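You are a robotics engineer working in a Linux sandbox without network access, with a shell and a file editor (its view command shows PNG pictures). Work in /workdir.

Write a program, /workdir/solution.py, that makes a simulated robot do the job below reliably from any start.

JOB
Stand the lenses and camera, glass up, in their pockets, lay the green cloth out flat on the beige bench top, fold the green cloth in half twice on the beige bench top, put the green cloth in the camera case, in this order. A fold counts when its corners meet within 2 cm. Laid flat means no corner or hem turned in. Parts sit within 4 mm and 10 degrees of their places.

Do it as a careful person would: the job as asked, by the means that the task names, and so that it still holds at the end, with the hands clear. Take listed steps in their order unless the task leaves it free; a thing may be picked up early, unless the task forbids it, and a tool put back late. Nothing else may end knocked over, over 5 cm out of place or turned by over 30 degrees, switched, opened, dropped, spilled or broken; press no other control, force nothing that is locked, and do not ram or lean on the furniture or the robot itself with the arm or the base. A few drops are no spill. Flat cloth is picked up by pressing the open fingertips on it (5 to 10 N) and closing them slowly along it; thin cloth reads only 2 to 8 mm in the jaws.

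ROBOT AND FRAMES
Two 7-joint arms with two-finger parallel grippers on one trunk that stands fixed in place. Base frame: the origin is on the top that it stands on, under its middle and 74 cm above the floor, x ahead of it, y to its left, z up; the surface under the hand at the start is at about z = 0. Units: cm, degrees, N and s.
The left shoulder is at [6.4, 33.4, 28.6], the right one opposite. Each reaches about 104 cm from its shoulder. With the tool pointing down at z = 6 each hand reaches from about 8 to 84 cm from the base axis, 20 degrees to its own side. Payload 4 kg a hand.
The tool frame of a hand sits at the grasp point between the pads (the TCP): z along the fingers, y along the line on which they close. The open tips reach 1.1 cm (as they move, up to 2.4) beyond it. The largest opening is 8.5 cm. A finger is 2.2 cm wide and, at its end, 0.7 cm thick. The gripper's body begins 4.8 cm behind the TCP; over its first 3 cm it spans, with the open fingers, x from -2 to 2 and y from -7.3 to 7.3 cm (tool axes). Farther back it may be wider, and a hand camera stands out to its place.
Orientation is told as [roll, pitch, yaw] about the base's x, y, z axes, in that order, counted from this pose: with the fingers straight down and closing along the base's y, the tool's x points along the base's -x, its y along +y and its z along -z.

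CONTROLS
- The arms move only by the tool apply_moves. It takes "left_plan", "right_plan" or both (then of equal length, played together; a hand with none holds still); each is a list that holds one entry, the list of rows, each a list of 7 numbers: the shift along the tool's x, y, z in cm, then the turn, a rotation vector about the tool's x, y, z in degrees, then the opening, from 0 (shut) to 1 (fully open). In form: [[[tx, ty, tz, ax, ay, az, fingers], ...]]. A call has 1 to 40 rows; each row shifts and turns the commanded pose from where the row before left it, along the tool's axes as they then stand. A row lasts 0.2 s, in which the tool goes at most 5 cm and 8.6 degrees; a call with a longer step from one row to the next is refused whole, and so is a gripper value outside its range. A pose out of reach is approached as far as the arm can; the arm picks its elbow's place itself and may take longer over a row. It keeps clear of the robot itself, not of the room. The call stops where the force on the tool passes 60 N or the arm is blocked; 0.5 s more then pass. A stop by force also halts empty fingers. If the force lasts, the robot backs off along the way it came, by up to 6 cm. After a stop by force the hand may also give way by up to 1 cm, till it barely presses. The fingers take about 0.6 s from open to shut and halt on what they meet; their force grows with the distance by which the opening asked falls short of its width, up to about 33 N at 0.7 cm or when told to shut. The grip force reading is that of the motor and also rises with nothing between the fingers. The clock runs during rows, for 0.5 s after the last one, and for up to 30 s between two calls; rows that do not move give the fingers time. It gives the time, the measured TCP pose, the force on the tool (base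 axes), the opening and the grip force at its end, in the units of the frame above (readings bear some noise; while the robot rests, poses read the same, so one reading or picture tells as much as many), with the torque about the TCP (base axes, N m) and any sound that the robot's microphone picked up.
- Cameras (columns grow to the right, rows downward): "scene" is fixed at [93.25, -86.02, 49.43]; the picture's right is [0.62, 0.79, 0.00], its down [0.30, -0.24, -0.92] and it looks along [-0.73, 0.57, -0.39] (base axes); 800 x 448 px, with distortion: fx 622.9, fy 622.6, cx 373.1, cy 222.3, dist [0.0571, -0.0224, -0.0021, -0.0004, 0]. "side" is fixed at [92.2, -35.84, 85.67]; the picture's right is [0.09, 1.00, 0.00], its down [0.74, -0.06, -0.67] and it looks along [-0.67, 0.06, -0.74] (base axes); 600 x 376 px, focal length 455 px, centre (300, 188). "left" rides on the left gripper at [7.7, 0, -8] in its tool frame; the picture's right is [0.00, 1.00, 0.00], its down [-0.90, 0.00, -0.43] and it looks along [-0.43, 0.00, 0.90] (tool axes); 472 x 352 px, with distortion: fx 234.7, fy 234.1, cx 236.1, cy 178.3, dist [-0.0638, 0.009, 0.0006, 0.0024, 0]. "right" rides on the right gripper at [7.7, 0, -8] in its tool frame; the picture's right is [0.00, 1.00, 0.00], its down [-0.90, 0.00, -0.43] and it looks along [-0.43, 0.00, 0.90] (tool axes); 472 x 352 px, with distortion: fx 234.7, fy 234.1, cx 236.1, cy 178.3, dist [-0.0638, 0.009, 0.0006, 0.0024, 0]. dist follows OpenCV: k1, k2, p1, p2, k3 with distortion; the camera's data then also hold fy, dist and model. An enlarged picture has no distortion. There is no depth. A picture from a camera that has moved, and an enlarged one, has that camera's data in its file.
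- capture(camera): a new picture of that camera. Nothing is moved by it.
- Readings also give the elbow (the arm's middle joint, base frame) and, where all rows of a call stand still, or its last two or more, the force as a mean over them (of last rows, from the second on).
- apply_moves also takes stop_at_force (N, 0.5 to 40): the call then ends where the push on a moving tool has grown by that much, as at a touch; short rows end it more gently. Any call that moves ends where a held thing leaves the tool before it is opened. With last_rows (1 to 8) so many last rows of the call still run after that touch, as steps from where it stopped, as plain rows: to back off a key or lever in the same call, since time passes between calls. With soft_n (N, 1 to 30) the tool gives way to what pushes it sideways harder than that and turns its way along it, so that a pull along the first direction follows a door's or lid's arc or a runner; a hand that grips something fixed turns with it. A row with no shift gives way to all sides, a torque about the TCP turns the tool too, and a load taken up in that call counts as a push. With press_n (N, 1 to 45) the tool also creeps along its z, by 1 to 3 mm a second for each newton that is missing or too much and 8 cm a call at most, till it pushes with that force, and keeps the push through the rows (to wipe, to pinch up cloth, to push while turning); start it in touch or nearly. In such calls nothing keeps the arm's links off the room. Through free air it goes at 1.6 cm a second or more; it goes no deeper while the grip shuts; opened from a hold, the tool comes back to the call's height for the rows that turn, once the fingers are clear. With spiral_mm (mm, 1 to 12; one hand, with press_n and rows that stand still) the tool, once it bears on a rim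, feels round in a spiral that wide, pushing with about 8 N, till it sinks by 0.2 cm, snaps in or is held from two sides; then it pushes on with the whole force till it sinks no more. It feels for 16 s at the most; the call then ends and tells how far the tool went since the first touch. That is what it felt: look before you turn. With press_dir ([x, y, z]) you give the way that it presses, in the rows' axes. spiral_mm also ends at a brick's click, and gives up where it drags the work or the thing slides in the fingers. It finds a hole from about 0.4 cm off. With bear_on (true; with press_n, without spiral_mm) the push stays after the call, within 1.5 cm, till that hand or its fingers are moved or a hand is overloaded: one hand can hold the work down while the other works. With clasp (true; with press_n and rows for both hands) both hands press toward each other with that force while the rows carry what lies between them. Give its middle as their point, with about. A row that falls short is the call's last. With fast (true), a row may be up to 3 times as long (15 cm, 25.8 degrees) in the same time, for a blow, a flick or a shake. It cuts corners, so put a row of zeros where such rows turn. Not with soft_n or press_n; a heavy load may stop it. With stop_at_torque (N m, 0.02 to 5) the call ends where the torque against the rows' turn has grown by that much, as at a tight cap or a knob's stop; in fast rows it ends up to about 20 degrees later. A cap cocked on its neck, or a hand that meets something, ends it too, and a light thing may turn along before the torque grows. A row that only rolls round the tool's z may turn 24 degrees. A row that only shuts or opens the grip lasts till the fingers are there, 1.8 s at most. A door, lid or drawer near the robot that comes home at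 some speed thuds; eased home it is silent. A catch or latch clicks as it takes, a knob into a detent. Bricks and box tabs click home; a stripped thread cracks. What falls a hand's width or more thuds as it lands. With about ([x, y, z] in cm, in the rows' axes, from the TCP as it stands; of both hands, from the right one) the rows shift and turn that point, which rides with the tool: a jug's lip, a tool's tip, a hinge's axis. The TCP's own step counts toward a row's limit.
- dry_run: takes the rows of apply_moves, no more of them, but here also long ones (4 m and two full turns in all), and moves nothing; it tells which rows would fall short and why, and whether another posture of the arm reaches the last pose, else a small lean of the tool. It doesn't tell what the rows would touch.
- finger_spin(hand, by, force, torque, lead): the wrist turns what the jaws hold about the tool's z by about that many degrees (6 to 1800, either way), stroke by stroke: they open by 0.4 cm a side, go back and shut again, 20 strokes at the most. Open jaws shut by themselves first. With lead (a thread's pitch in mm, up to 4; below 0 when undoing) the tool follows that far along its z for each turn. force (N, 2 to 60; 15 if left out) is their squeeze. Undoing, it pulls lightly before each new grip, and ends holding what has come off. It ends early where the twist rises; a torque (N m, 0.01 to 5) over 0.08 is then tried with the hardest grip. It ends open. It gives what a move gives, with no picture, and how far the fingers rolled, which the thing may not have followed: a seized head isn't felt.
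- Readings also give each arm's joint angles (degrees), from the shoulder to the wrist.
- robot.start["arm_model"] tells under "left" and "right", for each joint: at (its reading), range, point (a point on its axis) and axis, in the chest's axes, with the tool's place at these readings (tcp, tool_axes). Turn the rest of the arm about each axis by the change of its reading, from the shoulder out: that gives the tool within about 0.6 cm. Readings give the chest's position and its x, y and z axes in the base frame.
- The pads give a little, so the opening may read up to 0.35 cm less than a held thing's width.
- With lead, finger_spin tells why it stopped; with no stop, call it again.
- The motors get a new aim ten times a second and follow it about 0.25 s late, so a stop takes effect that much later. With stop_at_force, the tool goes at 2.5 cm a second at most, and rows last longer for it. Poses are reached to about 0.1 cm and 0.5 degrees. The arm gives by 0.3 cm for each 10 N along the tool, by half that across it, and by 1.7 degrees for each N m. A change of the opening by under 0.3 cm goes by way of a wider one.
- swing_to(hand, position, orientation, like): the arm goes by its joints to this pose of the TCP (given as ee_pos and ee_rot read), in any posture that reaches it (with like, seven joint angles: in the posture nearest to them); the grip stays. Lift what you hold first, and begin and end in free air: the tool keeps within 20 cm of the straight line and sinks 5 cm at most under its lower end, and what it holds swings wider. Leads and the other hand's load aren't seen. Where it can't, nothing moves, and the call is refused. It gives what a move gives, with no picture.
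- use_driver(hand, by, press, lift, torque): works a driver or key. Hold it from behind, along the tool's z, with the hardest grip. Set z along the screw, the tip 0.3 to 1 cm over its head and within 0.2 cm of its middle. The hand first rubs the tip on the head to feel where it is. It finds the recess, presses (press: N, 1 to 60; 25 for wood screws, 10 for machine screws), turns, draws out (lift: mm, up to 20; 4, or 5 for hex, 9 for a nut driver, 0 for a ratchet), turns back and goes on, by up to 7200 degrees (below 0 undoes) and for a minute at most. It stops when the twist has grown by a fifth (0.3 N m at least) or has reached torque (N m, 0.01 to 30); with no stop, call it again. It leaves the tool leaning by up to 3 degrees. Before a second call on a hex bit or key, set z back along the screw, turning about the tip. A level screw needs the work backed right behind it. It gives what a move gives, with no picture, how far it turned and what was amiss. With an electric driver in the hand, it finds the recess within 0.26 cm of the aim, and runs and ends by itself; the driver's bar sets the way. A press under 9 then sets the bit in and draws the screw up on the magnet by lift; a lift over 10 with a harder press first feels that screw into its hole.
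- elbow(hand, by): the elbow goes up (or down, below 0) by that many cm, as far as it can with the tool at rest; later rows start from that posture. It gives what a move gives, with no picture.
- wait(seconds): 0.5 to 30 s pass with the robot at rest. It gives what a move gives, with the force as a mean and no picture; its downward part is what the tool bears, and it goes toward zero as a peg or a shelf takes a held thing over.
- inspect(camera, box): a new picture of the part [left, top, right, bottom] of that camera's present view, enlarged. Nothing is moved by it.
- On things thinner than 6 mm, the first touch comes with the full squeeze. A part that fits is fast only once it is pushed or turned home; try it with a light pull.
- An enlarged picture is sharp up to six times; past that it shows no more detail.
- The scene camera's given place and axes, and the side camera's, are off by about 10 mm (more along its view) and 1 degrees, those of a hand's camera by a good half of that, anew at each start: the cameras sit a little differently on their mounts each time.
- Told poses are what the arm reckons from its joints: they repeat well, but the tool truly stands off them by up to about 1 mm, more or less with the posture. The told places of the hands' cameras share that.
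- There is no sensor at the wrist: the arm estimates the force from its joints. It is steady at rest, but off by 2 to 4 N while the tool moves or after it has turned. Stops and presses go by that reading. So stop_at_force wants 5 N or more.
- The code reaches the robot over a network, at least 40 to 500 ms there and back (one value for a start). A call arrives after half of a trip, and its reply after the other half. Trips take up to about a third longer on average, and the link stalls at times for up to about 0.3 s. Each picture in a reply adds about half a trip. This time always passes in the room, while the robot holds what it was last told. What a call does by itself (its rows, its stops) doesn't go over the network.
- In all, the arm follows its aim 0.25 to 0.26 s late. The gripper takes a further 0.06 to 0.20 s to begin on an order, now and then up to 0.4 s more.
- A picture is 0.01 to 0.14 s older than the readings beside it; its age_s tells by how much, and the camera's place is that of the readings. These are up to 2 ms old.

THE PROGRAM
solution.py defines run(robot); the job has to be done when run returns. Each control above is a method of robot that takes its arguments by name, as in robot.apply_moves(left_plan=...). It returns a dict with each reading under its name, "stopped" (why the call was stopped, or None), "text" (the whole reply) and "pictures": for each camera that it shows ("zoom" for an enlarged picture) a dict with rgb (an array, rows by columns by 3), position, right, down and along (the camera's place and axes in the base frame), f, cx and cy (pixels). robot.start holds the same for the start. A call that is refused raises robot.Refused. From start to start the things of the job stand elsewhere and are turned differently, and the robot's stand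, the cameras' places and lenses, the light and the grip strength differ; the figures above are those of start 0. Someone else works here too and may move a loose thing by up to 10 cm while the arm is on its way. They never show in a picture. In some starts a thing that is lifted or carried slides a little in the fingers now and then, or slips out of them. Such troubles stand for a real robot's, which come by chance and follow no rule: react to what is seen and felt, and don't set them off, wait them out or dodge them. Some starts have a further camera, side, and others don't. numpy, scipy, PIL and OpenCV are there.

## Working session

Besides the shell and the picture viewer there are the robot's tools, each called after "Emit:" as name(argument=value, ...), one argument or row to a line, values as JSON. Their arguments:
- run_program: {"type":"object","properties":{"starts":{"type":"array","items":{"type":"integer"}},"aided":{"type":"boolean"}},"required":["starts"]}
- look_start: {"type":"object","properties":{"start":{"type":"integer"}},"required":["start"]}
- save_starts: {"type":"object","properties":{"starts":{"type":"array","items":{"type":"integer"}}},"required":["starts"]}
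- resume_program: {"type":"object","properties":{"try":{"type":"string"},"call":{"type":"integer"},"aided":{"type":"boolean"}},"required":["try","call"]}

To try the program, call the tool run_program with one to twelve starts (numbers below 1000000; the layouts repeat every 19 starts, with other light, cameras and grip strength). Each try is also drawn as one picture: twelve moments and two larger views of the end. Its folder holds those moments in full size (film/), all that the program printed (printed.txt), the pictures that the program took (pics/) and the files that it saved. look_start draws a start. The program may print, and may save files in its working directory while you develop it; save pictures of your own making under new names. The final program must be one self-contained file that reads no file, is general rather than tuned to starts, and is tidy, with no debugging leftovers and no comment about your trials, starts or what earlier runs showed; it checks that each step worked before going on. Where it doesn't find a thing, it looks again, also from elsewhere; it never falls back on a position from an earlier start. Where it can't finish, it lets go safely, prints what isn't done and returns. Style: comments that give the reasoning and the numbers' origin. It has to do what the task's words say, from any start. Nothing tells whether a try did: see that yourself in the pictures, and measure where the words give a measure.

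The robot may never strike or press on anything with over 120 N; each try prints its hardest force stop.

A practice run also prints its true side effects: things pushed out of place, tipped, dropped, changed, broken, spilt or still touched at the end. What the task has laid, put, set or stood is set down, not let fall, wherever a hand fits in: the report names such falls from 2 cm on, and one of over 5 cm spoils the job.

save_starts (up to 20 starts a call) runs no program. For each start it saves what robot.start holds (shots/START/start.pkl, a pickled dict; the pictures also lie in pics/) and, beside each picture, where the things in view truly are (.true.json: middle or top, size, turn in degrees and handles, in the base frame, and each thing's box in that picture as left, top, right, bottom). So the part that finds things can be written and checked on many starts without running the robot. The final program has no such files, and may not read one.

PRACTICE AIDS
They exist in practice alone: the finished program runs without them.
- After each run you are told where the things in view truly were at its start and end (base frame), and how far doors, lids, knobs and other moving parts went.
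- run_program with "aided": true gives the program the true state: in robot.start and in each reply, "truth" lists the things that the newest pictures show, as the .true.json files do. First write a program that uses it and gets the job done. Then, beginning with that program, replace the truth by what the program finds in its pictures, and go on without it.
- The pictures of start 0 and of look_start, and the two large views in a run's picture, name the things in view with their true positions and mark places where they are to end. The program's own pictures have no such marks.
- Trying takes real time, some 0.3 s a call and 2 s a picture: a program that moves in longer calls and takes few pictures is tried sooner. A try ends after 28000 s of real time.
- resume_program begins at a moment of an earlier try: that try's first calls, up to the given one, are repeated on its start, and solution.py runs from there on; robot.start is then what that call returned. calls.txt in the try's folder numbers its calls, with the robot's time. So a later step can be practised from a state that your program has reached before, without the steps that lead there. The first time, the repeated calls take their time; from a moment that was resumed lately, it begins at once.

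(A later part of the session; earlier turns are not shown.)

View /workdir/dev/m.png

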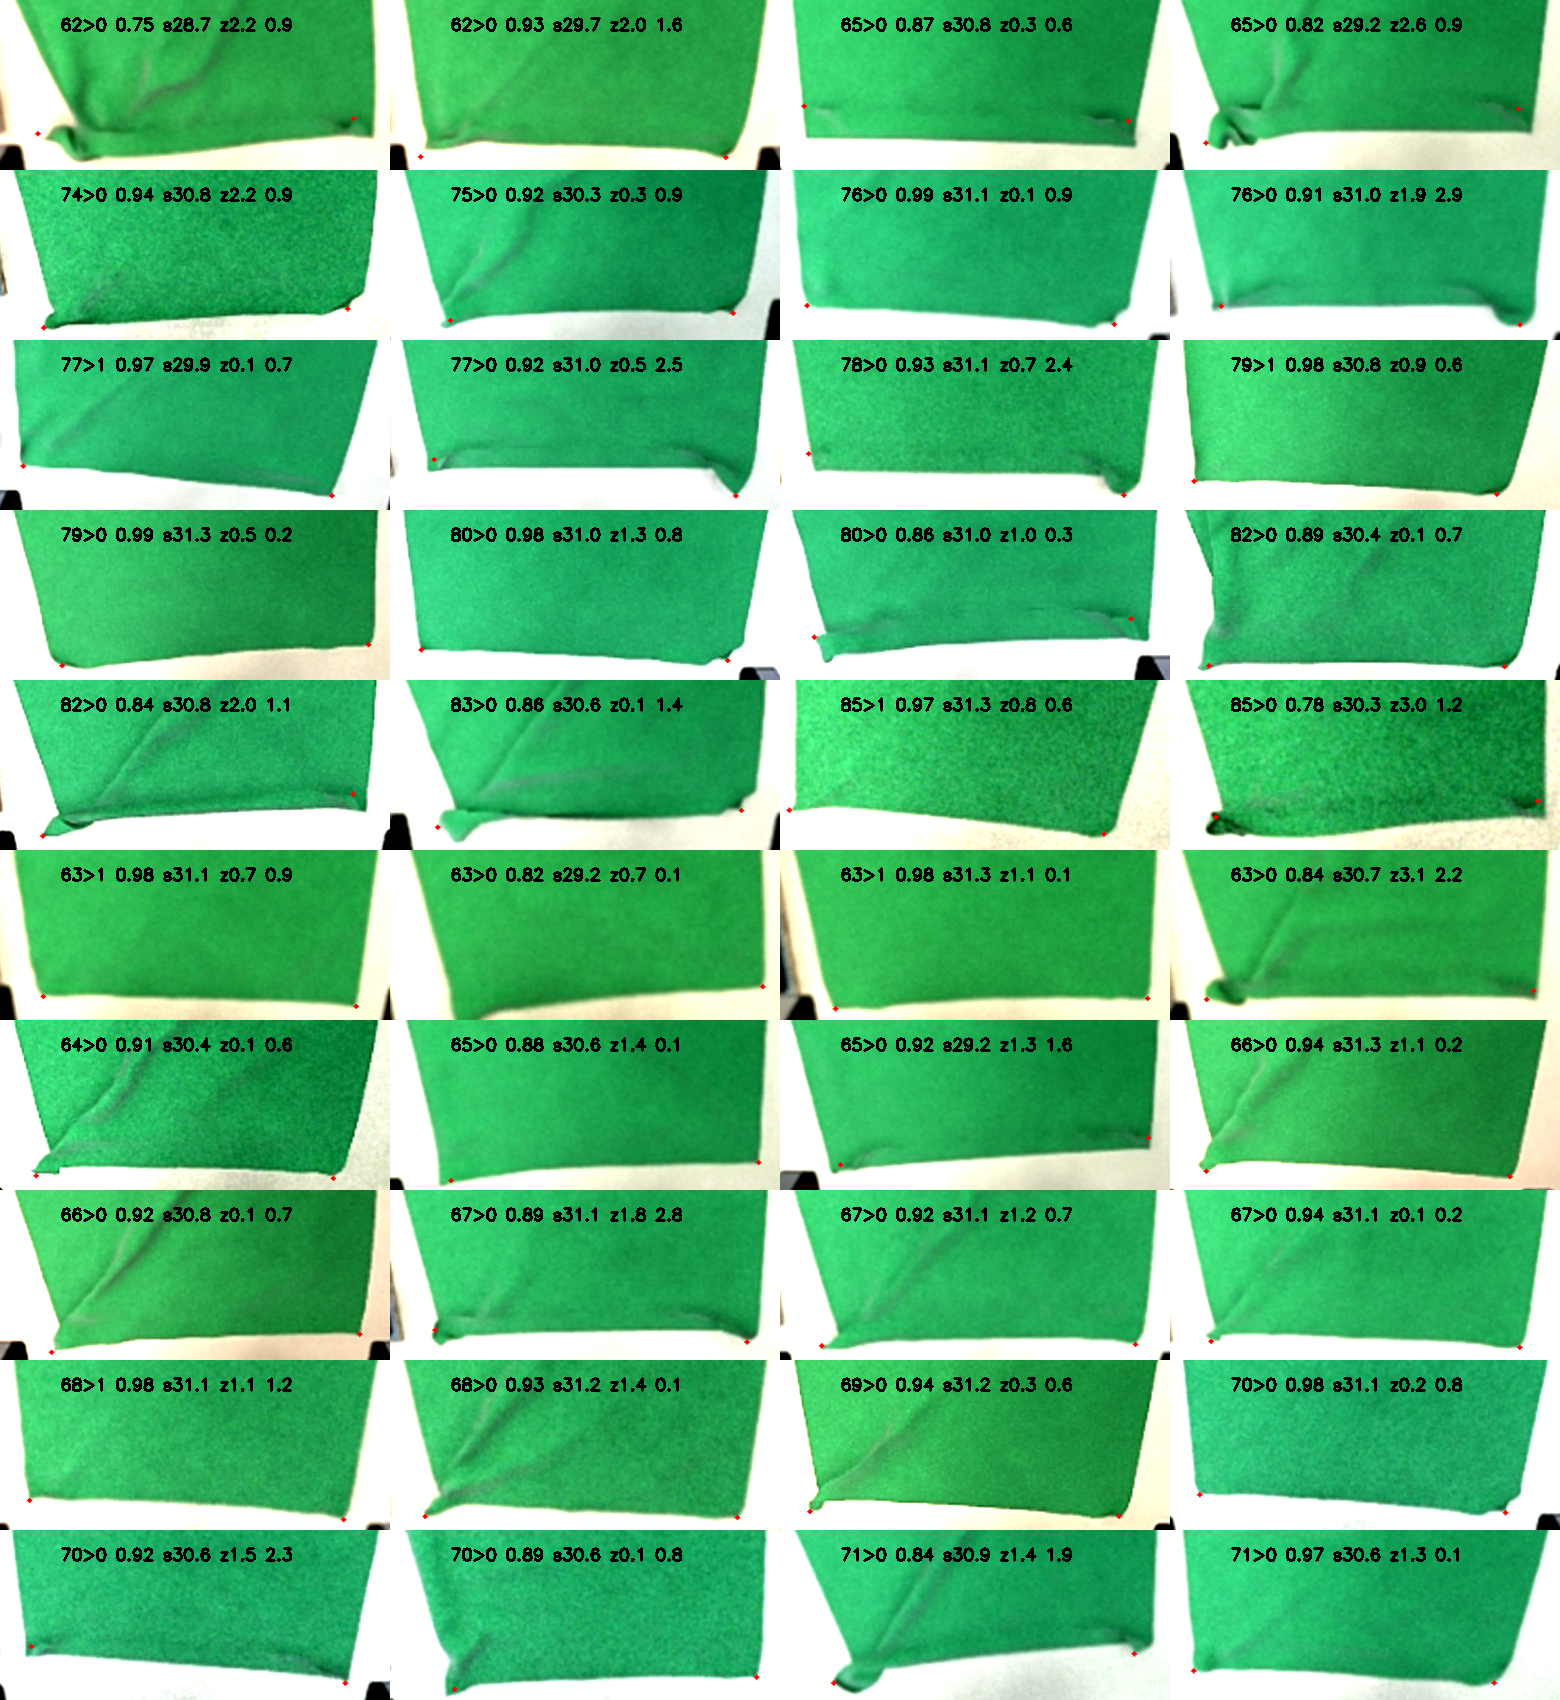

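```bash
cd /workdir; wc -l src/*.py; ls dev runs | head -150
```

```text
   417 src/a_rig.py
   210 src/b_case.py
   259 src/c_parts.py
   120 src/d_clothsee.py
   200 src/e_scene.py
   258 src/f_stow.py
   171 src/g_pinch.py
   308 src/h_cloth.py
    36 src/i_main.py
  1979 total
dev:
b.sh
base0.py
c1.pkl
c1.py
c2.py
c3.py
c4.py
c5.py
c6.py
c7.py
cal6.pkl
cam.py
dv.py
exp1.py
exp10.py
exp11.py
exp2.py
exp3.py
exp4.py
exp5.py
exp6.py
exp7.py
exp8.py
exp9.py
h_cloth_011.py
hook.py
keys.sh
m.png
m2.png
mock.py
mont.py
p0.py
p1.py
p2.py
p3.py
p4.py
p5.py
p6.py
parts6.pkl
q1.py
q2.py
q3.py
q4.py
res.py
resbase.py
restab.py
scene0.png
scene1.png
side0.png
side1.png
src_017
src_018
sum.py
t.py
t1.py
t2.py
t3.py
t4.py
t5.py
t6.py
t7.py
t8.py
t9.py
u1.py
u10.py
u11.py
u12.py
u13.py
u14.py
u15.py
u16.py
u17.py
u18.py
u19.py
u2.py
u20.py
u3.py
u4.py
u5.py
u6.py
u7.py
u8.py
u9.py
v1.py
v2.py
w1.py

runs:
002_start0
003_start0
004_start0
005_start1
005_start3
006_start10
006_start13
006_start15
006_start16
006_start17
006_start18
006_start3
006_start4
006_start6
006_start7
006_start8
006_start9
007_start0
007_start13
007_start3
007_start4
007_start5
007_start7
008_start0
008_start1
008_start10
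008_start11
008_start2
008_start3
008_start4
008_start5
008_start6
008_start7
008_start8
008_start9
009_start13
009_start22
009_start23
009_start25
009_start26
009_start27
009_start28
009_start29
009_start31
009_start33
009_start34
009_start37
010_start13
010_start22
010_start23
010_start25
010_start26
010_start27
010_start28
010_start29
010_start31
010_start33
010_start34
010_start37
011_start0
011_start1
```

```bash
cd /workdir; cat src/g_pinch.py src/h_cloth.py
```

```text
# ---------------------------------------------------------------- holding the cloth

# The fingers come down opening cm apart on a line with the bearing way, and meet at spot. At an
# edge the outer one is lower by drop, to reach the bench beside the cloth. route lists the places
# that they are to be carried through, each with the turn (degrees) that they have made by then.
Pinch = collections.namedtuple("Pinch", "spot way opening at_edge drop route")
HOVER = 5.0
# What the shut fingers read: up to 0.03 cm on nothing, up to 0.13 on a fringe that would slip out,
# 0.15 to 0.21 on two layers, 0.24 to 0.32 on four, and about 1 if the outer layer is wedged across
# them, which leaves the inner one loose.
ANYTHING, TWO_LAYERS, FOUR_LAYERS = (0.04, FULL_OPENING), (0.135, 0.7), (0.225, 0.45)


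def edge_pinch(place, inward, bite, route=(), drop=0.13):
    """One finger holds the cloth down, bite cm inside its edge; the other sweeps the edge up to it."""
    return Pinch(place + bite * heading(inward), inward, bite + 1.4, True, drop, route)


def ridge_pinch(spot, across, opening):
    """Both fingers stand on the cloth and push up a ridge between them."""
    return Pinch(spot, across, opening, False, 0.0, ())


class Fingers:
    """Pinches the cloth, carries it and lets it go."""

    def __init__(self, scene):
        self.scene, self.rig = scene, scene.rig

    def tip(self, hand):
        p, axes = self.rig.pose(hand)
        return p + tip_reach(0) * axes[:, 2]

    def holds(self, hand, widths=ANYTHING):
        rig = self.rig
        return rig.opening[hand] == 0 and widths[0] < rig.width(hand) < widths[1] and rig.squeeze(hand) > 1

    def poses(self, hand, pinch, relief):
        """Costs and poses for touching down, the cheapest first. The tool may only tilt about the
        line on which it closes, so that both fingers touch."""
        way = heading(pinch.way)
        middle = pinch.spot - pinch.at_edge * pinch.opening / 2 * way
        roll = turn(heading(pinch.way - 90), np.degrees(pinch.drop / pinch.opening))
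        options = []
        for flip, tilt in itertools.product((90, -90), range(-48, 49, 4)):
            axes = roll @ turn(way, tilt) @ tool_axes(pinch.way + flip)
            p = middle - axes @ (-np.clip(5 * axes[2, 0], -0.7, 0.7), 0, tip_reach(pinch.opening))
            p[2] = self.scene.case.height(middle) - axes[2, 2] * tip_reach(pinch.opening) + 1.1 * abs(axes[2, 0])
            load = max(strain(hand, p + up * UP, axes) for up in (0, HOVER))
            later = 0
            for place, turned in pinch.route if load < 1.3 else ():
                pose = easy_pose(hand, place, turn(UP, turned) @ axes, pinch.way + turned)
                later = max(later, strain(hand, *pose))
                # A last joint that has to go the long way round would wring the cloth.
                if later < 2 and abs(posture(hand, *pose)[6] - posture(hand, p, axes)[6]) > 180:
                    later = 3
            points = posed(hand_skin(round(pinch.opening, 1)), (p, axes))
            blocked = relief.room(points, 0.4) < -0.3 or relief.cramped(points)
            cost = 300 * max(load - 0.97, 0) + 150 * max(later - 0.97, 0) + 2 * load + tilt ** 2 / 40 + 200 * blocked
            options.append((cost, (p, axes)))
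        return sorted(options, key=lambda option: option[0])

    def plan(self, pinches):
        """The cost of these pinches, and poses for them that keep the two hands apart."""
        rig, relief = self.rig, self.scene.relief()
        options = []
        for hand in HANDS:
            if hand in pinches:
                pinch = pinches[hand]
                follow = pinch.at_edge * pinch.opening / 2 * heading(pinch.way)
                options.append([(cost, (p, axes), arm_balls(hand, p + follow, axes, pinch.opening))
                                for cost, (p, axes) in self.poses(hand, pinch, relief)[:36]])
            else:
                options.append([(0, rig.pose(hand), arm_balls(hand, *rig.pose(hand), rig.width(hand)))])
        cost, left, right = min(((left[0] + right[0] + 20 * max(3 - clearance(left[2], right[2]), 0), left[1], right[1])
                                 for left, right in itertools.product(*options)), key=lambda pair: pair[0])
        return cost, {"left": left, "right": right}

    def approach(self, outline, pinches):
        """Brings each hand named over its pinch; gives the poses, set right by a close look."""
        cost, poses = self.plan(pinches)
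        print("take", pinches, cost, [lean_and_yaw(poses[hand][1]) for hand in pinches])
        if cost > 70 * len(pinches):
            raise Trouble("the cloth can't be reached there")
        for hand in sorted(pinches, reverse=True):
            p, axes = poses[hand]
            self.scene.travel(hand, (p + HOVER * UP, axes), round(pinches[hand].opening, 1), other_stays=True)
            poses[hand] = p + outline.shift_in(self.rig.look(hand), pinches[hand].spot), axes
        return poses

    def take(self, outline, pinches, widths=TWO_LAYERS):
        """Pinches the cloth with each hand named. A hand whose fingers don't read between these
        widths tries again."""
        poses = self.approach(outline, pinches)
        for roll in (3, -3, 3, -3):
            self.close(pinches, self.touch_down(pinches, poses))
            pinches = {hand: pinch for hand, pinch in pinches.items() if not self.holds(hand, widths)}
            if not pinches:
                return
            for hand, pinch in pinches.items():
                p, axes = poses[hand]
                pinches[hand] = pinch._replace(opening=pinch.opening + 0.7)  # a longer stretch buckles sooner
                if pinch.at_edge:  # by turns harder on the bench and on the cloth
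                    poses[hand] = p + 0.35 * heading(pinch.way), turn(heading(pinch.way - 90), roll) @ axes
                elif self.holds(hand):  # the ridge stands, and is made a little higher
                    poses[hand], pinches[hand] = raised(self.rig.pose(hand), -0.7), pinch._replace(opening=3.5)
        self.rig.move({hand: [(*raised(self.rig.pose(hand), up), 4.0) for up in (0, 6)] for hand in pinches})
        raise Trouble("the fingers get no firm hold of the cloth")

    def touch_down(self, pinches, poses):
        """Sets the open fingertips down at these poses. Gives what each hand reads for a push of 8 N."""
        rig = self.rig
        rig.glide({hand: [(*raised(poses[hand], up), pinch.opening) for up in (0.7 + 1.8 * pinch.at_edge, 0.7)]
                   for hand, pinch in pinches.items()}, speed=10, rest=1)
        pushes = {hand: 8 + float(np.clip(rig.force(hand)[2], -2.5, 5)) for hand in pinches}  # nothing is touched yet
        for hand in pinches:
            rig.move({hand: [rig.pose(hand)]}, rest=5, press_n=pushes[hand], press_dir=(-poses[hand][1][2]).tolist())
        return pushes

    def sweep(self, pinches, pushes, by=FULL_OPENING):
        """Closes the fingers by that much along the bench; those of both hands at once, since the cloth
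        follows the first to close."""
        rig, paths = self.rig, {}
        for hand, pinch in pinches.items():
            p, axes = rig.pose(hand)
            before, after = rig.opening[hand], max(rig.opening[hand] - by, 0)
            # The tool backs off as the closing tips advance, and at an edge it follows the outer finger.
            paths[hand] = [(p + pinch.at_edge * (before - after) / 2 * heading(pinch.way)
                            - (tip_reach(after) - tip_reach(before)) * axes[:, 2], axes, after)]
        rig.move(paths, speed=3, rest=1, press_n=float(np.mean([pushes[hand] for hand in pinches])),
                 press_dir=unit(-sum(rig.pose(hand)[1][2] for hand in pinches)).tolist())

    def close(self, pinches, pushes):
        """Shuts the fingers on what they sweep up, and lifts them off the bench."""
        self.sweep(pinches, pushes)
        for hand in pinches:
            self.tighten(hand)
        self.rig.move({hand: [raised(self.rig.pose(hand), 1.2)] for hand in pinches}, speed=3)
        for hand in pinches:
            print("pinch", hand, self.rig.width(hand), self.rig.squeeze(hand), self.tip(hand))

    def tighten(self, hand):
        """Only a first touch under 0.6 cm comes with the full squeeze, so a weak grip is made anew."""
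        rig = self.rig
        for up in (0.15, 0.25, 0.25):
            if rig.squeeze(hand) < 14 or rig.width(hand) > FOUR_LAYERS[1] and up < 0.2:
                print("regrip", rig.width(hand), rig.squeeze(hand))
                rig.move({hand: [(*raised(rig.pose(hand), up), opening) for opening in (rig.width(hand) + 0.4, 0.0)]},
                         rest=1)

    def carry(self, ways, speed=15, **options):
        """Takes each hand named through its list of steps, each the arguments of easy_pose."""
        self.rig.glide({hand: [easy_pose(hand, np.array(tip, float), *more) for tip, *more in way]
                        for hand, way in ways.items()}, speed=speed, **options)
        if not all(map(self.holds, ways)):
            raise Trouble("the cloth has slipped out")

    def release(self, hands, onward, smooth=False):
        """Opens the fingers and goes on by onward, which tips the pinched end over and outward.
        With smooth, the trailing finger goes as far again, low enough to stroke it flat."""
        rig = self.rig
        rig.move({hand: [(*rig.pose(hand), 4.0)] for hand in hands}, speed=10, rest=1)
        ways = {}
        for hand in hands:
            steps = ((1, -0.5), (1.4, -1), (2, -1), (2, 9)) if smooth else ((1, 0.3), (1, 9))
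            ways[hand] = [easy_pose(hand, self.tip(hand) + far * onward + up * UP, rig.pose(hand)[1])
                          for far, up in steps]
            ways[hand][1:-1] = [raised(pose, 0.2 - posed(hand_skin(4.0), pose)[:, 2].min()) for pose in ways[hand][1:-1]]
        rig.move(ways, speed=12)


# ---------------------------------------------------------------- spreading and folding the cloth

CLOTH = 35.1  # its side, measured lying flat
NEAR_LEFT, NEAR_RIGHT, FAR_RIGHT, FAR_LEFT = range(4)
UNTIDY, FLAT, HALVED, QUARTERED, PACKED = range(5)


class Folding:
    """Lays the cloth flat, folds it twice and puts it in the case.

    All of it is done by one move: hang the cloth in front of the bench and draw it in over the
    edge. What hangs is pulled straight by its own weight, so nothing can turn under."""

    CORNER_BITE, HEM_BITE, R1, R2, T_BITE, T_DROP, SWERVE, ROUNDS, LEFT_YAW = 3.0, 2.2, 3.5, 6.5, 3.2, 0.3, -50, 14, 125

    def __init__(self, scene):
        self.scene, self.rig, self.fingers = scene, scene.rig, Fingers(scene)
        # The work is done to the right of the board, where both arms reach.
        self.board_y = scene.case.board.to_base([0, Case.BOARD[0][1], 0])[1]
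        self.left_y = min(self.board_y - 3.5, -17)
        self.middle = np.array([25, scene.case.origin[1] - 60, 0])  # where to look first
        self.edge_x = None
        self.stage = UNTIDY

    def run(self):
        """Looks at the cloth and does the step that is due, over and over."""
        tries = 0  # at this stage; after two, the cloth is shaken out afresh
        for _ in range(self.ROUNDS):
            try:
                self.put_down()
                self.edge_x = self.edge_x or self.find_edge()
                outline = self.survey()
                stage = self.judge(outline)
                tries, self.stage = 1 + tries * (stage == self.stage), stage
                if stage == PACKED:
                    return
                if stage > UNTIDY and tries < 3:
                    (self.halve, self.quarter, self.pack)[stage - FLAT](outline)
                elif self.nearly_flat(outline) and tries < 3:
                    self.lay_again(outline)
                else:
                    self.stage, tries = UNTIDY, 0
                    self.shake_out(outline)
            except Trouble as trouble:
                print(f"Looking again: {trouble}.")

    def find_edge(self):
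        self.make_room()
        for x, y in ((50, -20), (58, -12), (44, -26)):
            spot = np.array([x, self.left_y + y, 0])
            edge_x = front_edge(self.scene.look_at("right", spot, 44), spot[1])
            if edge_x:
                return edge_x
        raise Trouble("the bench's front edge isn't to be seen")

    def make_room(self):
        self.scene.travel("left", (np.array([40, max(self.left_y, self.middle[1]) + 32, 30]), tool_axes(150)))

    def see(self, hand, middle, distance):
        """The outline in a picture from above that is about square to the bench, or None."""
        twist = wrap(180 - easy_yaw(hand, middle)) if hand == "right" else 0
        view = self.scene.look_at(hand, middle, distance, twist=twist)
        rim = cloth_rim(view)
        return None if rim is None else Outline(view, rim, self.scene.case.height(Outline(view, rim).middle) + 0.15)

    def survey(self):
        """The whole outline, wherever on the bench the cloth is."""
        distance = (47, 40, 30, 30)[self.stage]
        for first in [self.middle] + [np.array([35, self.board_y + y, 0]) for y in (-20, -50, 10)]:
            self.middle = first
            for _ in range(3):
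                self.make_room()
                outline = self.see("right", self.middle - (1.5, 0, 0), distance)
                distance = 47
                if outline is None:
                    break
                off, self.middle = length(outline.middle - self.middle), outline.middle
                if not outline.cut_off and off < 6:
                    return outline
        raise Trouble("the cloth isn't to be seen")

    def judge(self, outline):
        """The stage that the outline shows: the next one, still the same, or else UNTIDY."""
        corners, gaps = outline.corners()
        sides = length(corners - np.roll(corners, -1, axis=0))
        on_bench = corners[:, 0].max() < self.edge_x + 0.7 and corners[:, 1].max() < self.board_y + 0.5
        # Its top is up to 1.5 cm over the floor, so at the wall it shows 0.6 cm beyond it.
        in_case = within(self.scene.case.to_own(outline.points), *Case.BAY, 0.6).all()
        for stage in (self.stage + 1, self.stage):
            # Corners that miss each other by the 2 cm allowed add 1 cm across the fold and 2 cm along it.
            wanted, slack = {UNTIDY: (0, 0), FLAT: (35.3, 1.3), HALVED: ((35.5, 17.4), (1.7, 1.4)),
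                             QUARTERED: (18.1, 1.5), PACKED: (18.1, 1.8)}[stage]
            if (np.all(abs(sides.reshape(2, 2) - wanted) < slack) and (in_case if stage == PACKED else on_bench)
                    and max(*gaps, outline.waviness(corners)) < (1.3 if stage == FLAT else 1.8)):
                return stage
        return UNTIDY

    def nearly_flat(self, outline):
        """Whether the far hem lies straight from corner to corner."""
        corners, gaps = outline.corners()
        return (outline.area > 0.7 * CLOTH ** 2 and gaps[[FAR_LEFT, FAR_RIGHT]].max() < 2
                and abs(length(corners[FAR_LEFT] - corners[FAR_RIGHT]) - CLOTH) < 1.7)

    def routes(self, tips, hang, end, swerve=0, over=0):
        """For each hand the places that its fingertips pass from tips on, each with the bearing in
        which the cloth is to trail: straight up, so that nothing is dragged askew; out, till after
        three steps it hangs, hang cm long, in front of the bench; and in, till the left one is at end.
        The way bends by swerve degrees at its end, and passes over something over cm high."""
        line = at_height(tips[1] - tips[0], 0)
        skew = wrap(bearing(line) + 90)
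        x, y, z = end
        aside = 0.08 * swerve  # so that the hand on the inside of the curve doesn't back up
        lifted = at_height(tips[0], min(hang + 4, 20))
        out = np.array([self.edge_x + 5, y + aside, hang + 4 + over])
        steps = [(lifted, skew), ((lifted + out) / 2, skew / 2), (out, 0),
                 (at_height(out, min(0.45 * hang, 12) + over), 0), ((self.edge_x, out[1], 5 + over), 0)]
        if swerve:
            steps += [((x - 1, out[1], 3.5), 0), ((x - 2, y + 0.8 * aside, 3.2), swerve / 3),
                      ((x - 1.6, y + 0.4 * aside, 3.0), swerve / 1.5), (end, swerve)]
        else:
            steps += [((x + 6, y, 3.5 + over), 0), ((x + 3, y, z + 1.2), 0), (end, 0)]
        return {hand: [(left + k * length(line) * heading(trail - 90), trail) for left, trail in steps]
                for k, hand in enumerate(HANDS)}

    def draw_in(self, outline, pinches, widths, *way):
        """Makes these pinches, the left hand's first, and takes the cloth along the routes for that
        way. Both hands move as one piece and lean only as the cloth can bend: it keeps any shear."""
        fingers = self.fingers
        routes = self.routes([pinch.spot for pinch in pinches], *way)
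        fingers.take(outline, {
            hand: pinch._replace(route=[(place, trail - route[0][1]) for place, trail in (*route[:3:2], route[-1])])
            for pinch, (hand, route) in zip(pinches, routes.items())}, widths)
        ways = {hand: [(place, turn(UP, trail - route[0][1]) @ self.rig.pose(hand)[1], trail) for place, trail in route]
                for hand, route in self.routes(list(map(fingers.tip, HANDS)), *way).items()}
        fingers.carry({hand: steps[:1] for hand, steps in ways.items()}, speed=12, rest=1)
        self.hanging()
        fingers.carry({hand: steps[1:3] for hand, steps in ways.items()}, rest=2)
        self.hanging()
        fingers.carry({hand: steps[3:] for hand, steps in ways.items()})

    def stretch_and_lay(self, yaws, hang, span):
        """Hangs what the hands hold in front of the bench, with the tools at these yaws, pulls it
        taut, to this span at most, and draws it in."""
        fingers = self.fingers

        def ways(tips, steps):
            return {hand: [(place, tool_axes(yaw + trail)) for place, trail in route[steps]]
                    for yaw, (hand, route) in zip(yaws, self.routes(tips, hang, self.corner_goal("left")).items())}

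        fingers.carry(ways(list(map(fingers.tip, HANDS)), slice(3)), rest=2)
        left = fingers.tip("left")
        self.rig.move({"right": [easy_pose("right", left - (0, span, 0), tool_axes(yaws[1]))]},
                      speed=2.5, stop_at_force=8)
        print("stretched", length(fingers.tip("right") - fingers.tip("left")) - 0.8)
        self.hanging()
        fingers.carry(ways([left, fingers.tip("right") + (0, 0.8, 0)], slice(3, None)))

    def hanging(self):
        pass

    def take_first(self, hand, outline, pinches):
        """Makes the first of these pinches that the hand can get at, a little askew if need be."""
        for wanted in pinches:
            edge = wanted.spot - wanted.at_edge * (wanted.opening - 1.4) * heading(wanted.way)
            options = [wanted._replace(spot=edge + turn(UP, off) @ (wanted.spot - edge), way=wanted.way + off)
                       for off in (0, 20, -20, 40, -40)]
            costs = [abs(pinch.way - wanted.way) / 4 + self.fingers.plan({hand: pinch})[0] for pinch in options]
            if min(costs) < 60 and edge[0] < self.edge_x - 1:
                return self.fingers.take(outline, {hand: options[np.argmin(costs)]})
        raise Trouble("the cloth can't be got at")

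    def shake_out(self, outline):
        """Gets two neighbouring corners into the hands and lays the cloth out.

        Hung from a point of its hem, its lowest point is a corner. Hung from both, its lowest point
        is a neighbour of that corner."""
        fingers = self.fingers
        tips = sorted(outline.tips(), key=lambda tip: tip.angle / 10 - length(tip.place - outline.middle)
                      - 0.3 * tip.place[0])
        pinches = [edge_pinch(tip.place, tip.inward, 3.0) for tip in tips if tip.place[1] < self.board_y - 3]
        if outline.area > min(450, 0.8 * np.prod(cv2.minAreaRect(outline.points[:, :2].astype(np.float32))[1])):
            # It lies spread or folded. A low ridge takes the top layer alone; and it is made well
            # off a corner, since hung from two opposite ones, the others hang together.
            hems = [outline.beside(tip.place, along) for along in (12, -12)
                    for tip in sorted(tips, key=lambda tip: tip.place @ heading(135))]
            pinches = [ridge_pinch(hem.place + 4 * heading(hem.inward), hem.inward + 90, 3.2) for hem in hems]
        pinches += [ridge_pinch((outline.middle + tip.place) / 2, 90, 5.0) for tip in tips]
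        # Should it hang over the edge, a pinch close to it could let it slide off.
        self.take_first("right", outline, sorted(pinches, key=lambda pinch: pinch.spot[0] > self.edge_x - 7))

        tail, outline = self.trail()
        self.take_first("left", outline, [edge_pinch(tail.place, tail.inward, self.CORNER_BITE)])
        self.stretch_and_lay((180, 150), 31, 40)
        fingers.release(["right"], 2.5 * heading(180))

        self.middle = np.array([40, self.left_y - CLOTH / 2, 0])
        outline = self.see("right", self.middle + (2, -3, 0), 38)
        if outline is None:
            raise Trouble("the cloth isn't to be seen")
        apex = max(outline.tips(180), key=lambda tip: tip.place[0] - tip.angle / 20)
        print("apex", apex, length(apex.place - fingers.tip("left")))
        if apex.angle > 125 or not 26 < length(apex.place - fingers.tip("left")) < CLOTH + 1:
            raise Trouble("the lowest point wasn't the next corner")
        self.take_first("right", outline, [edge_pinch(apex.place, apex.inward, self.CORNER_BITE,
                                                      [(self.corner_goal("right"), wrap(180 - apex.inward))])])
        # Either hem of the left corner may lead to the right hand; this yaw is a quarter turn from both.
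        self.stretch_and_lay((self.LEFT_YAW, 90), CLOTH - 2, CLOTH - 3)
        self.smooth_out()

    def trail(self):
        """Draws what the right hand holds over the bench's edge; gives its tail's tip and the outline."""
        fingers, y = self.fingers, self.left_y - 7
        start, axes = fingers.tip("right"), tool_axes(165)
        # It hangs up to 47 cm long, its corners up to 10 cm off the plumb line.
        out = self.edge_x + 11
        fingers.carry({"right": [((max(start[0], 34), start[1] + np.clip(y - start[1], -5, 5), 33), axes),
                                 ((48, y, 49), axes), ((out, y, 48), axes)]}, speed=20, rest=2)
        self.hanging()
        fingers.carry({"right": [((out, y, 18), axes), ((33, y, 16), axes)]}, speed=20)
        self.middle = np.array([40, y - 5, 0])
        for z in (19, 25, 31):
            fingers.carry({"right": [((24, y - 14, z), axes)]})
            outline = self.see("left", np.array([46, y - 3, 0]), 34)
            if outline is not None:
                tail = max(outline.tips(180), key=lambda tip: tip.place @ heading(15) - tip.angle / 20)
                print("tail", tail)
                if tail.place[0] < self.edge_x - 5:
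                    return tail, outline
        raise Trouble("the cloth's tail isn't to be seen")

    def corner_goal(self, hand):
        """Where a hand brings its corner for the cloth to lie 1.5 cm inside the bench's edge."""
        y = self.left_y - 2 - (hand == "right") * (CLOTH - 4)
        return np.array([self.edge_x - 1.5 - CLOTH + 1.6, y, 1.8])

    def smooth_out(self):
        self.fingers.release(HANDS, 2.5 * heading(180), smooth=True)
        self.middle = np.array([self.edge_x - 2 - CLOTH / 2, self.left_y - CLOTH / 2, 0])

    def lay_again(self, outline):
        """Lays the cloth out by its far hem, which the last laying left straight."""
        corners, gaps = outline.corners()
        hem = corners[FAR_RIGHT] - corners[FAR_LEFT]
        # The fingers keep off a corner or side that is turned in, or they would crease it so.
        insets = 1.8 + np.maximum(1.4 * gaps - 0.7, 0) + max(CLOTH - 0.7 - length(hem), 0)
        pinches = [edge_pinch(outline.beside(corners[k] + side * insets[k] * unit(hem)).place, bearing(hem) - 90,
                              self.HEM_BITE) for k, side in ((FAR_LEFT, 1), (FAR_RIGHT, -1))]
        self.draw_in(outline, pinches, TWO_LAYERS, CLOTH - self.HEM_BITE - 1,
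                     (self.edge_x - 1.5 - CLOTH + self.HEM_BITE, self.left_y - insets[FAR_LEFT], 1.8))
        self.smooth_out()

    def fold(self, outline, sides, pivot, opening, widths, end_x, swerve=0):
        """Lifts the line between the middles of these two sides, the left hand's first. Both halves
        then hang from it, corner to corner, and are laid down together.

        The cloth keeps the shear that it lies with, so the line is turned most of the way toward
        square to the sides, about the point that lies the share pivot along it."""
        ends = sides.mean(axis=1)
        line = ends[1] - ends[0]
        across = unit((sides[:, 1] - sides[:, 0]).sum(axis=0))
        ends -= 0.7 * (line @ across) * np.outer((-pivot, 1 - pivot), across)
        along = unit(ends[1] - ends[0])
        pinches = [ridge_pinch(end + ((outline.beside(end).place - end) @ along + inset) * along, bearing(along) + 90, opening)
                   for end, inset in zip(ends, (2.2, -2.2))]
        self.draw_in(outline, pinches, widths, (CLOTH - opening) / 2, (end_x, self.left_y - 1.5, 1.8), swerve)
        self.middle = at_height(sum(map(self.fingers.tip, HANDS)) / 2 + (CLOTH / 4 - opening / 2) * heading(swerve), 0)
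        self.fingers.release(HANDS, (2 + opening / 7) * heading(180 + swerve))

    def halve(self, outline):
        sides = outline.corners()[0][[[NEAR_LEFT, FAR_LEFT], [NEAR_RIGHT, FAR_RIGHT]], :]
        self.fold(outline, sides, 0.5, self.R1, TWO_LAYERS, self.edge_x - 14, self.SWERVE)

    def quarter(self, outline):
        sides = outline.corners()[0][[[NEAR_RIGHT, NEAR_LEFT], [FAR_RIGHT, FAR_LEFT]], :]
        self.fold(outline, sides, 1.0, self.R2, FOUR_LAYERS, self.edge_x - 18)

    def pack(self, outline):
        """Lifts the folded cloth by its last fold and draws it into the case over the rim."""
        scene = self.scene
        scene.measure_case("left")
        bay = scene.case.to_base([*np.mean(Case.BAY, axis=0), Case.BAY_Z])
        left, right = outline.corners()[0][:2]
        half = length(right - left) / 2 - 2.1
        pinches = [edge_pinch(outline.beside((left + right) / 2 + side * half * unit(left - right)).place,
                              bearing(right - left) + 90, self.T_BITE, drop=self.T_DROP) for side in (1, -1)]
        self.draw_in(outline, pinches, FOUR_LAYERS, CLOTH / 2 - 2, bay + (self.T_BITE - CLOTH / 4 - 0.6, half, 2), 0, 3)
        self.middle = at_height(bay, 0)
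        self.fingers.release(HANDS, 0)

    def put_down(self):
        """If a step was broken off: takes an empty hand out of the way, brings what is still held over
        the work place, and lets go of it."""
        fingers, rig = self.fingers, self.rig
        tips = {hand: fingers.tip(hand) for hand in HANDS if fingers.holds(hand)}
        for hand in HANDS:
            if hand not in tips and (tips or fingers.tip(hand)[2] < 6):
                rig.move({hand: [(*easy_pose(hand, fingers.tip(hand) + (0, SIDE[hand] * aside, 6), rig.pose(hand)[1]), 4.0)
                                 for aside in (0, 10)]})
        if tips and max(tip[2] for tip in tips.values()) > 3.5:
            x, y, z = np.max(list(tips.values()), axis=0)
            aside = min(self.left_y - (4 if len(tips) == 2 else 10) - y, 0)
            rig.move({hand: [easy_pose(hand, at_height(tip + (to_x - x, aside, 0), height), rig.pose(hand)[1])
                             for to_x, height in ((x, max(z, 8)), (32, max(z, 28)), (26, 3))]
                      for hand, tip in tips.items()}, speed=15)
        if tips:
            fingers.release(tips, 2.5 * heading(180))
```

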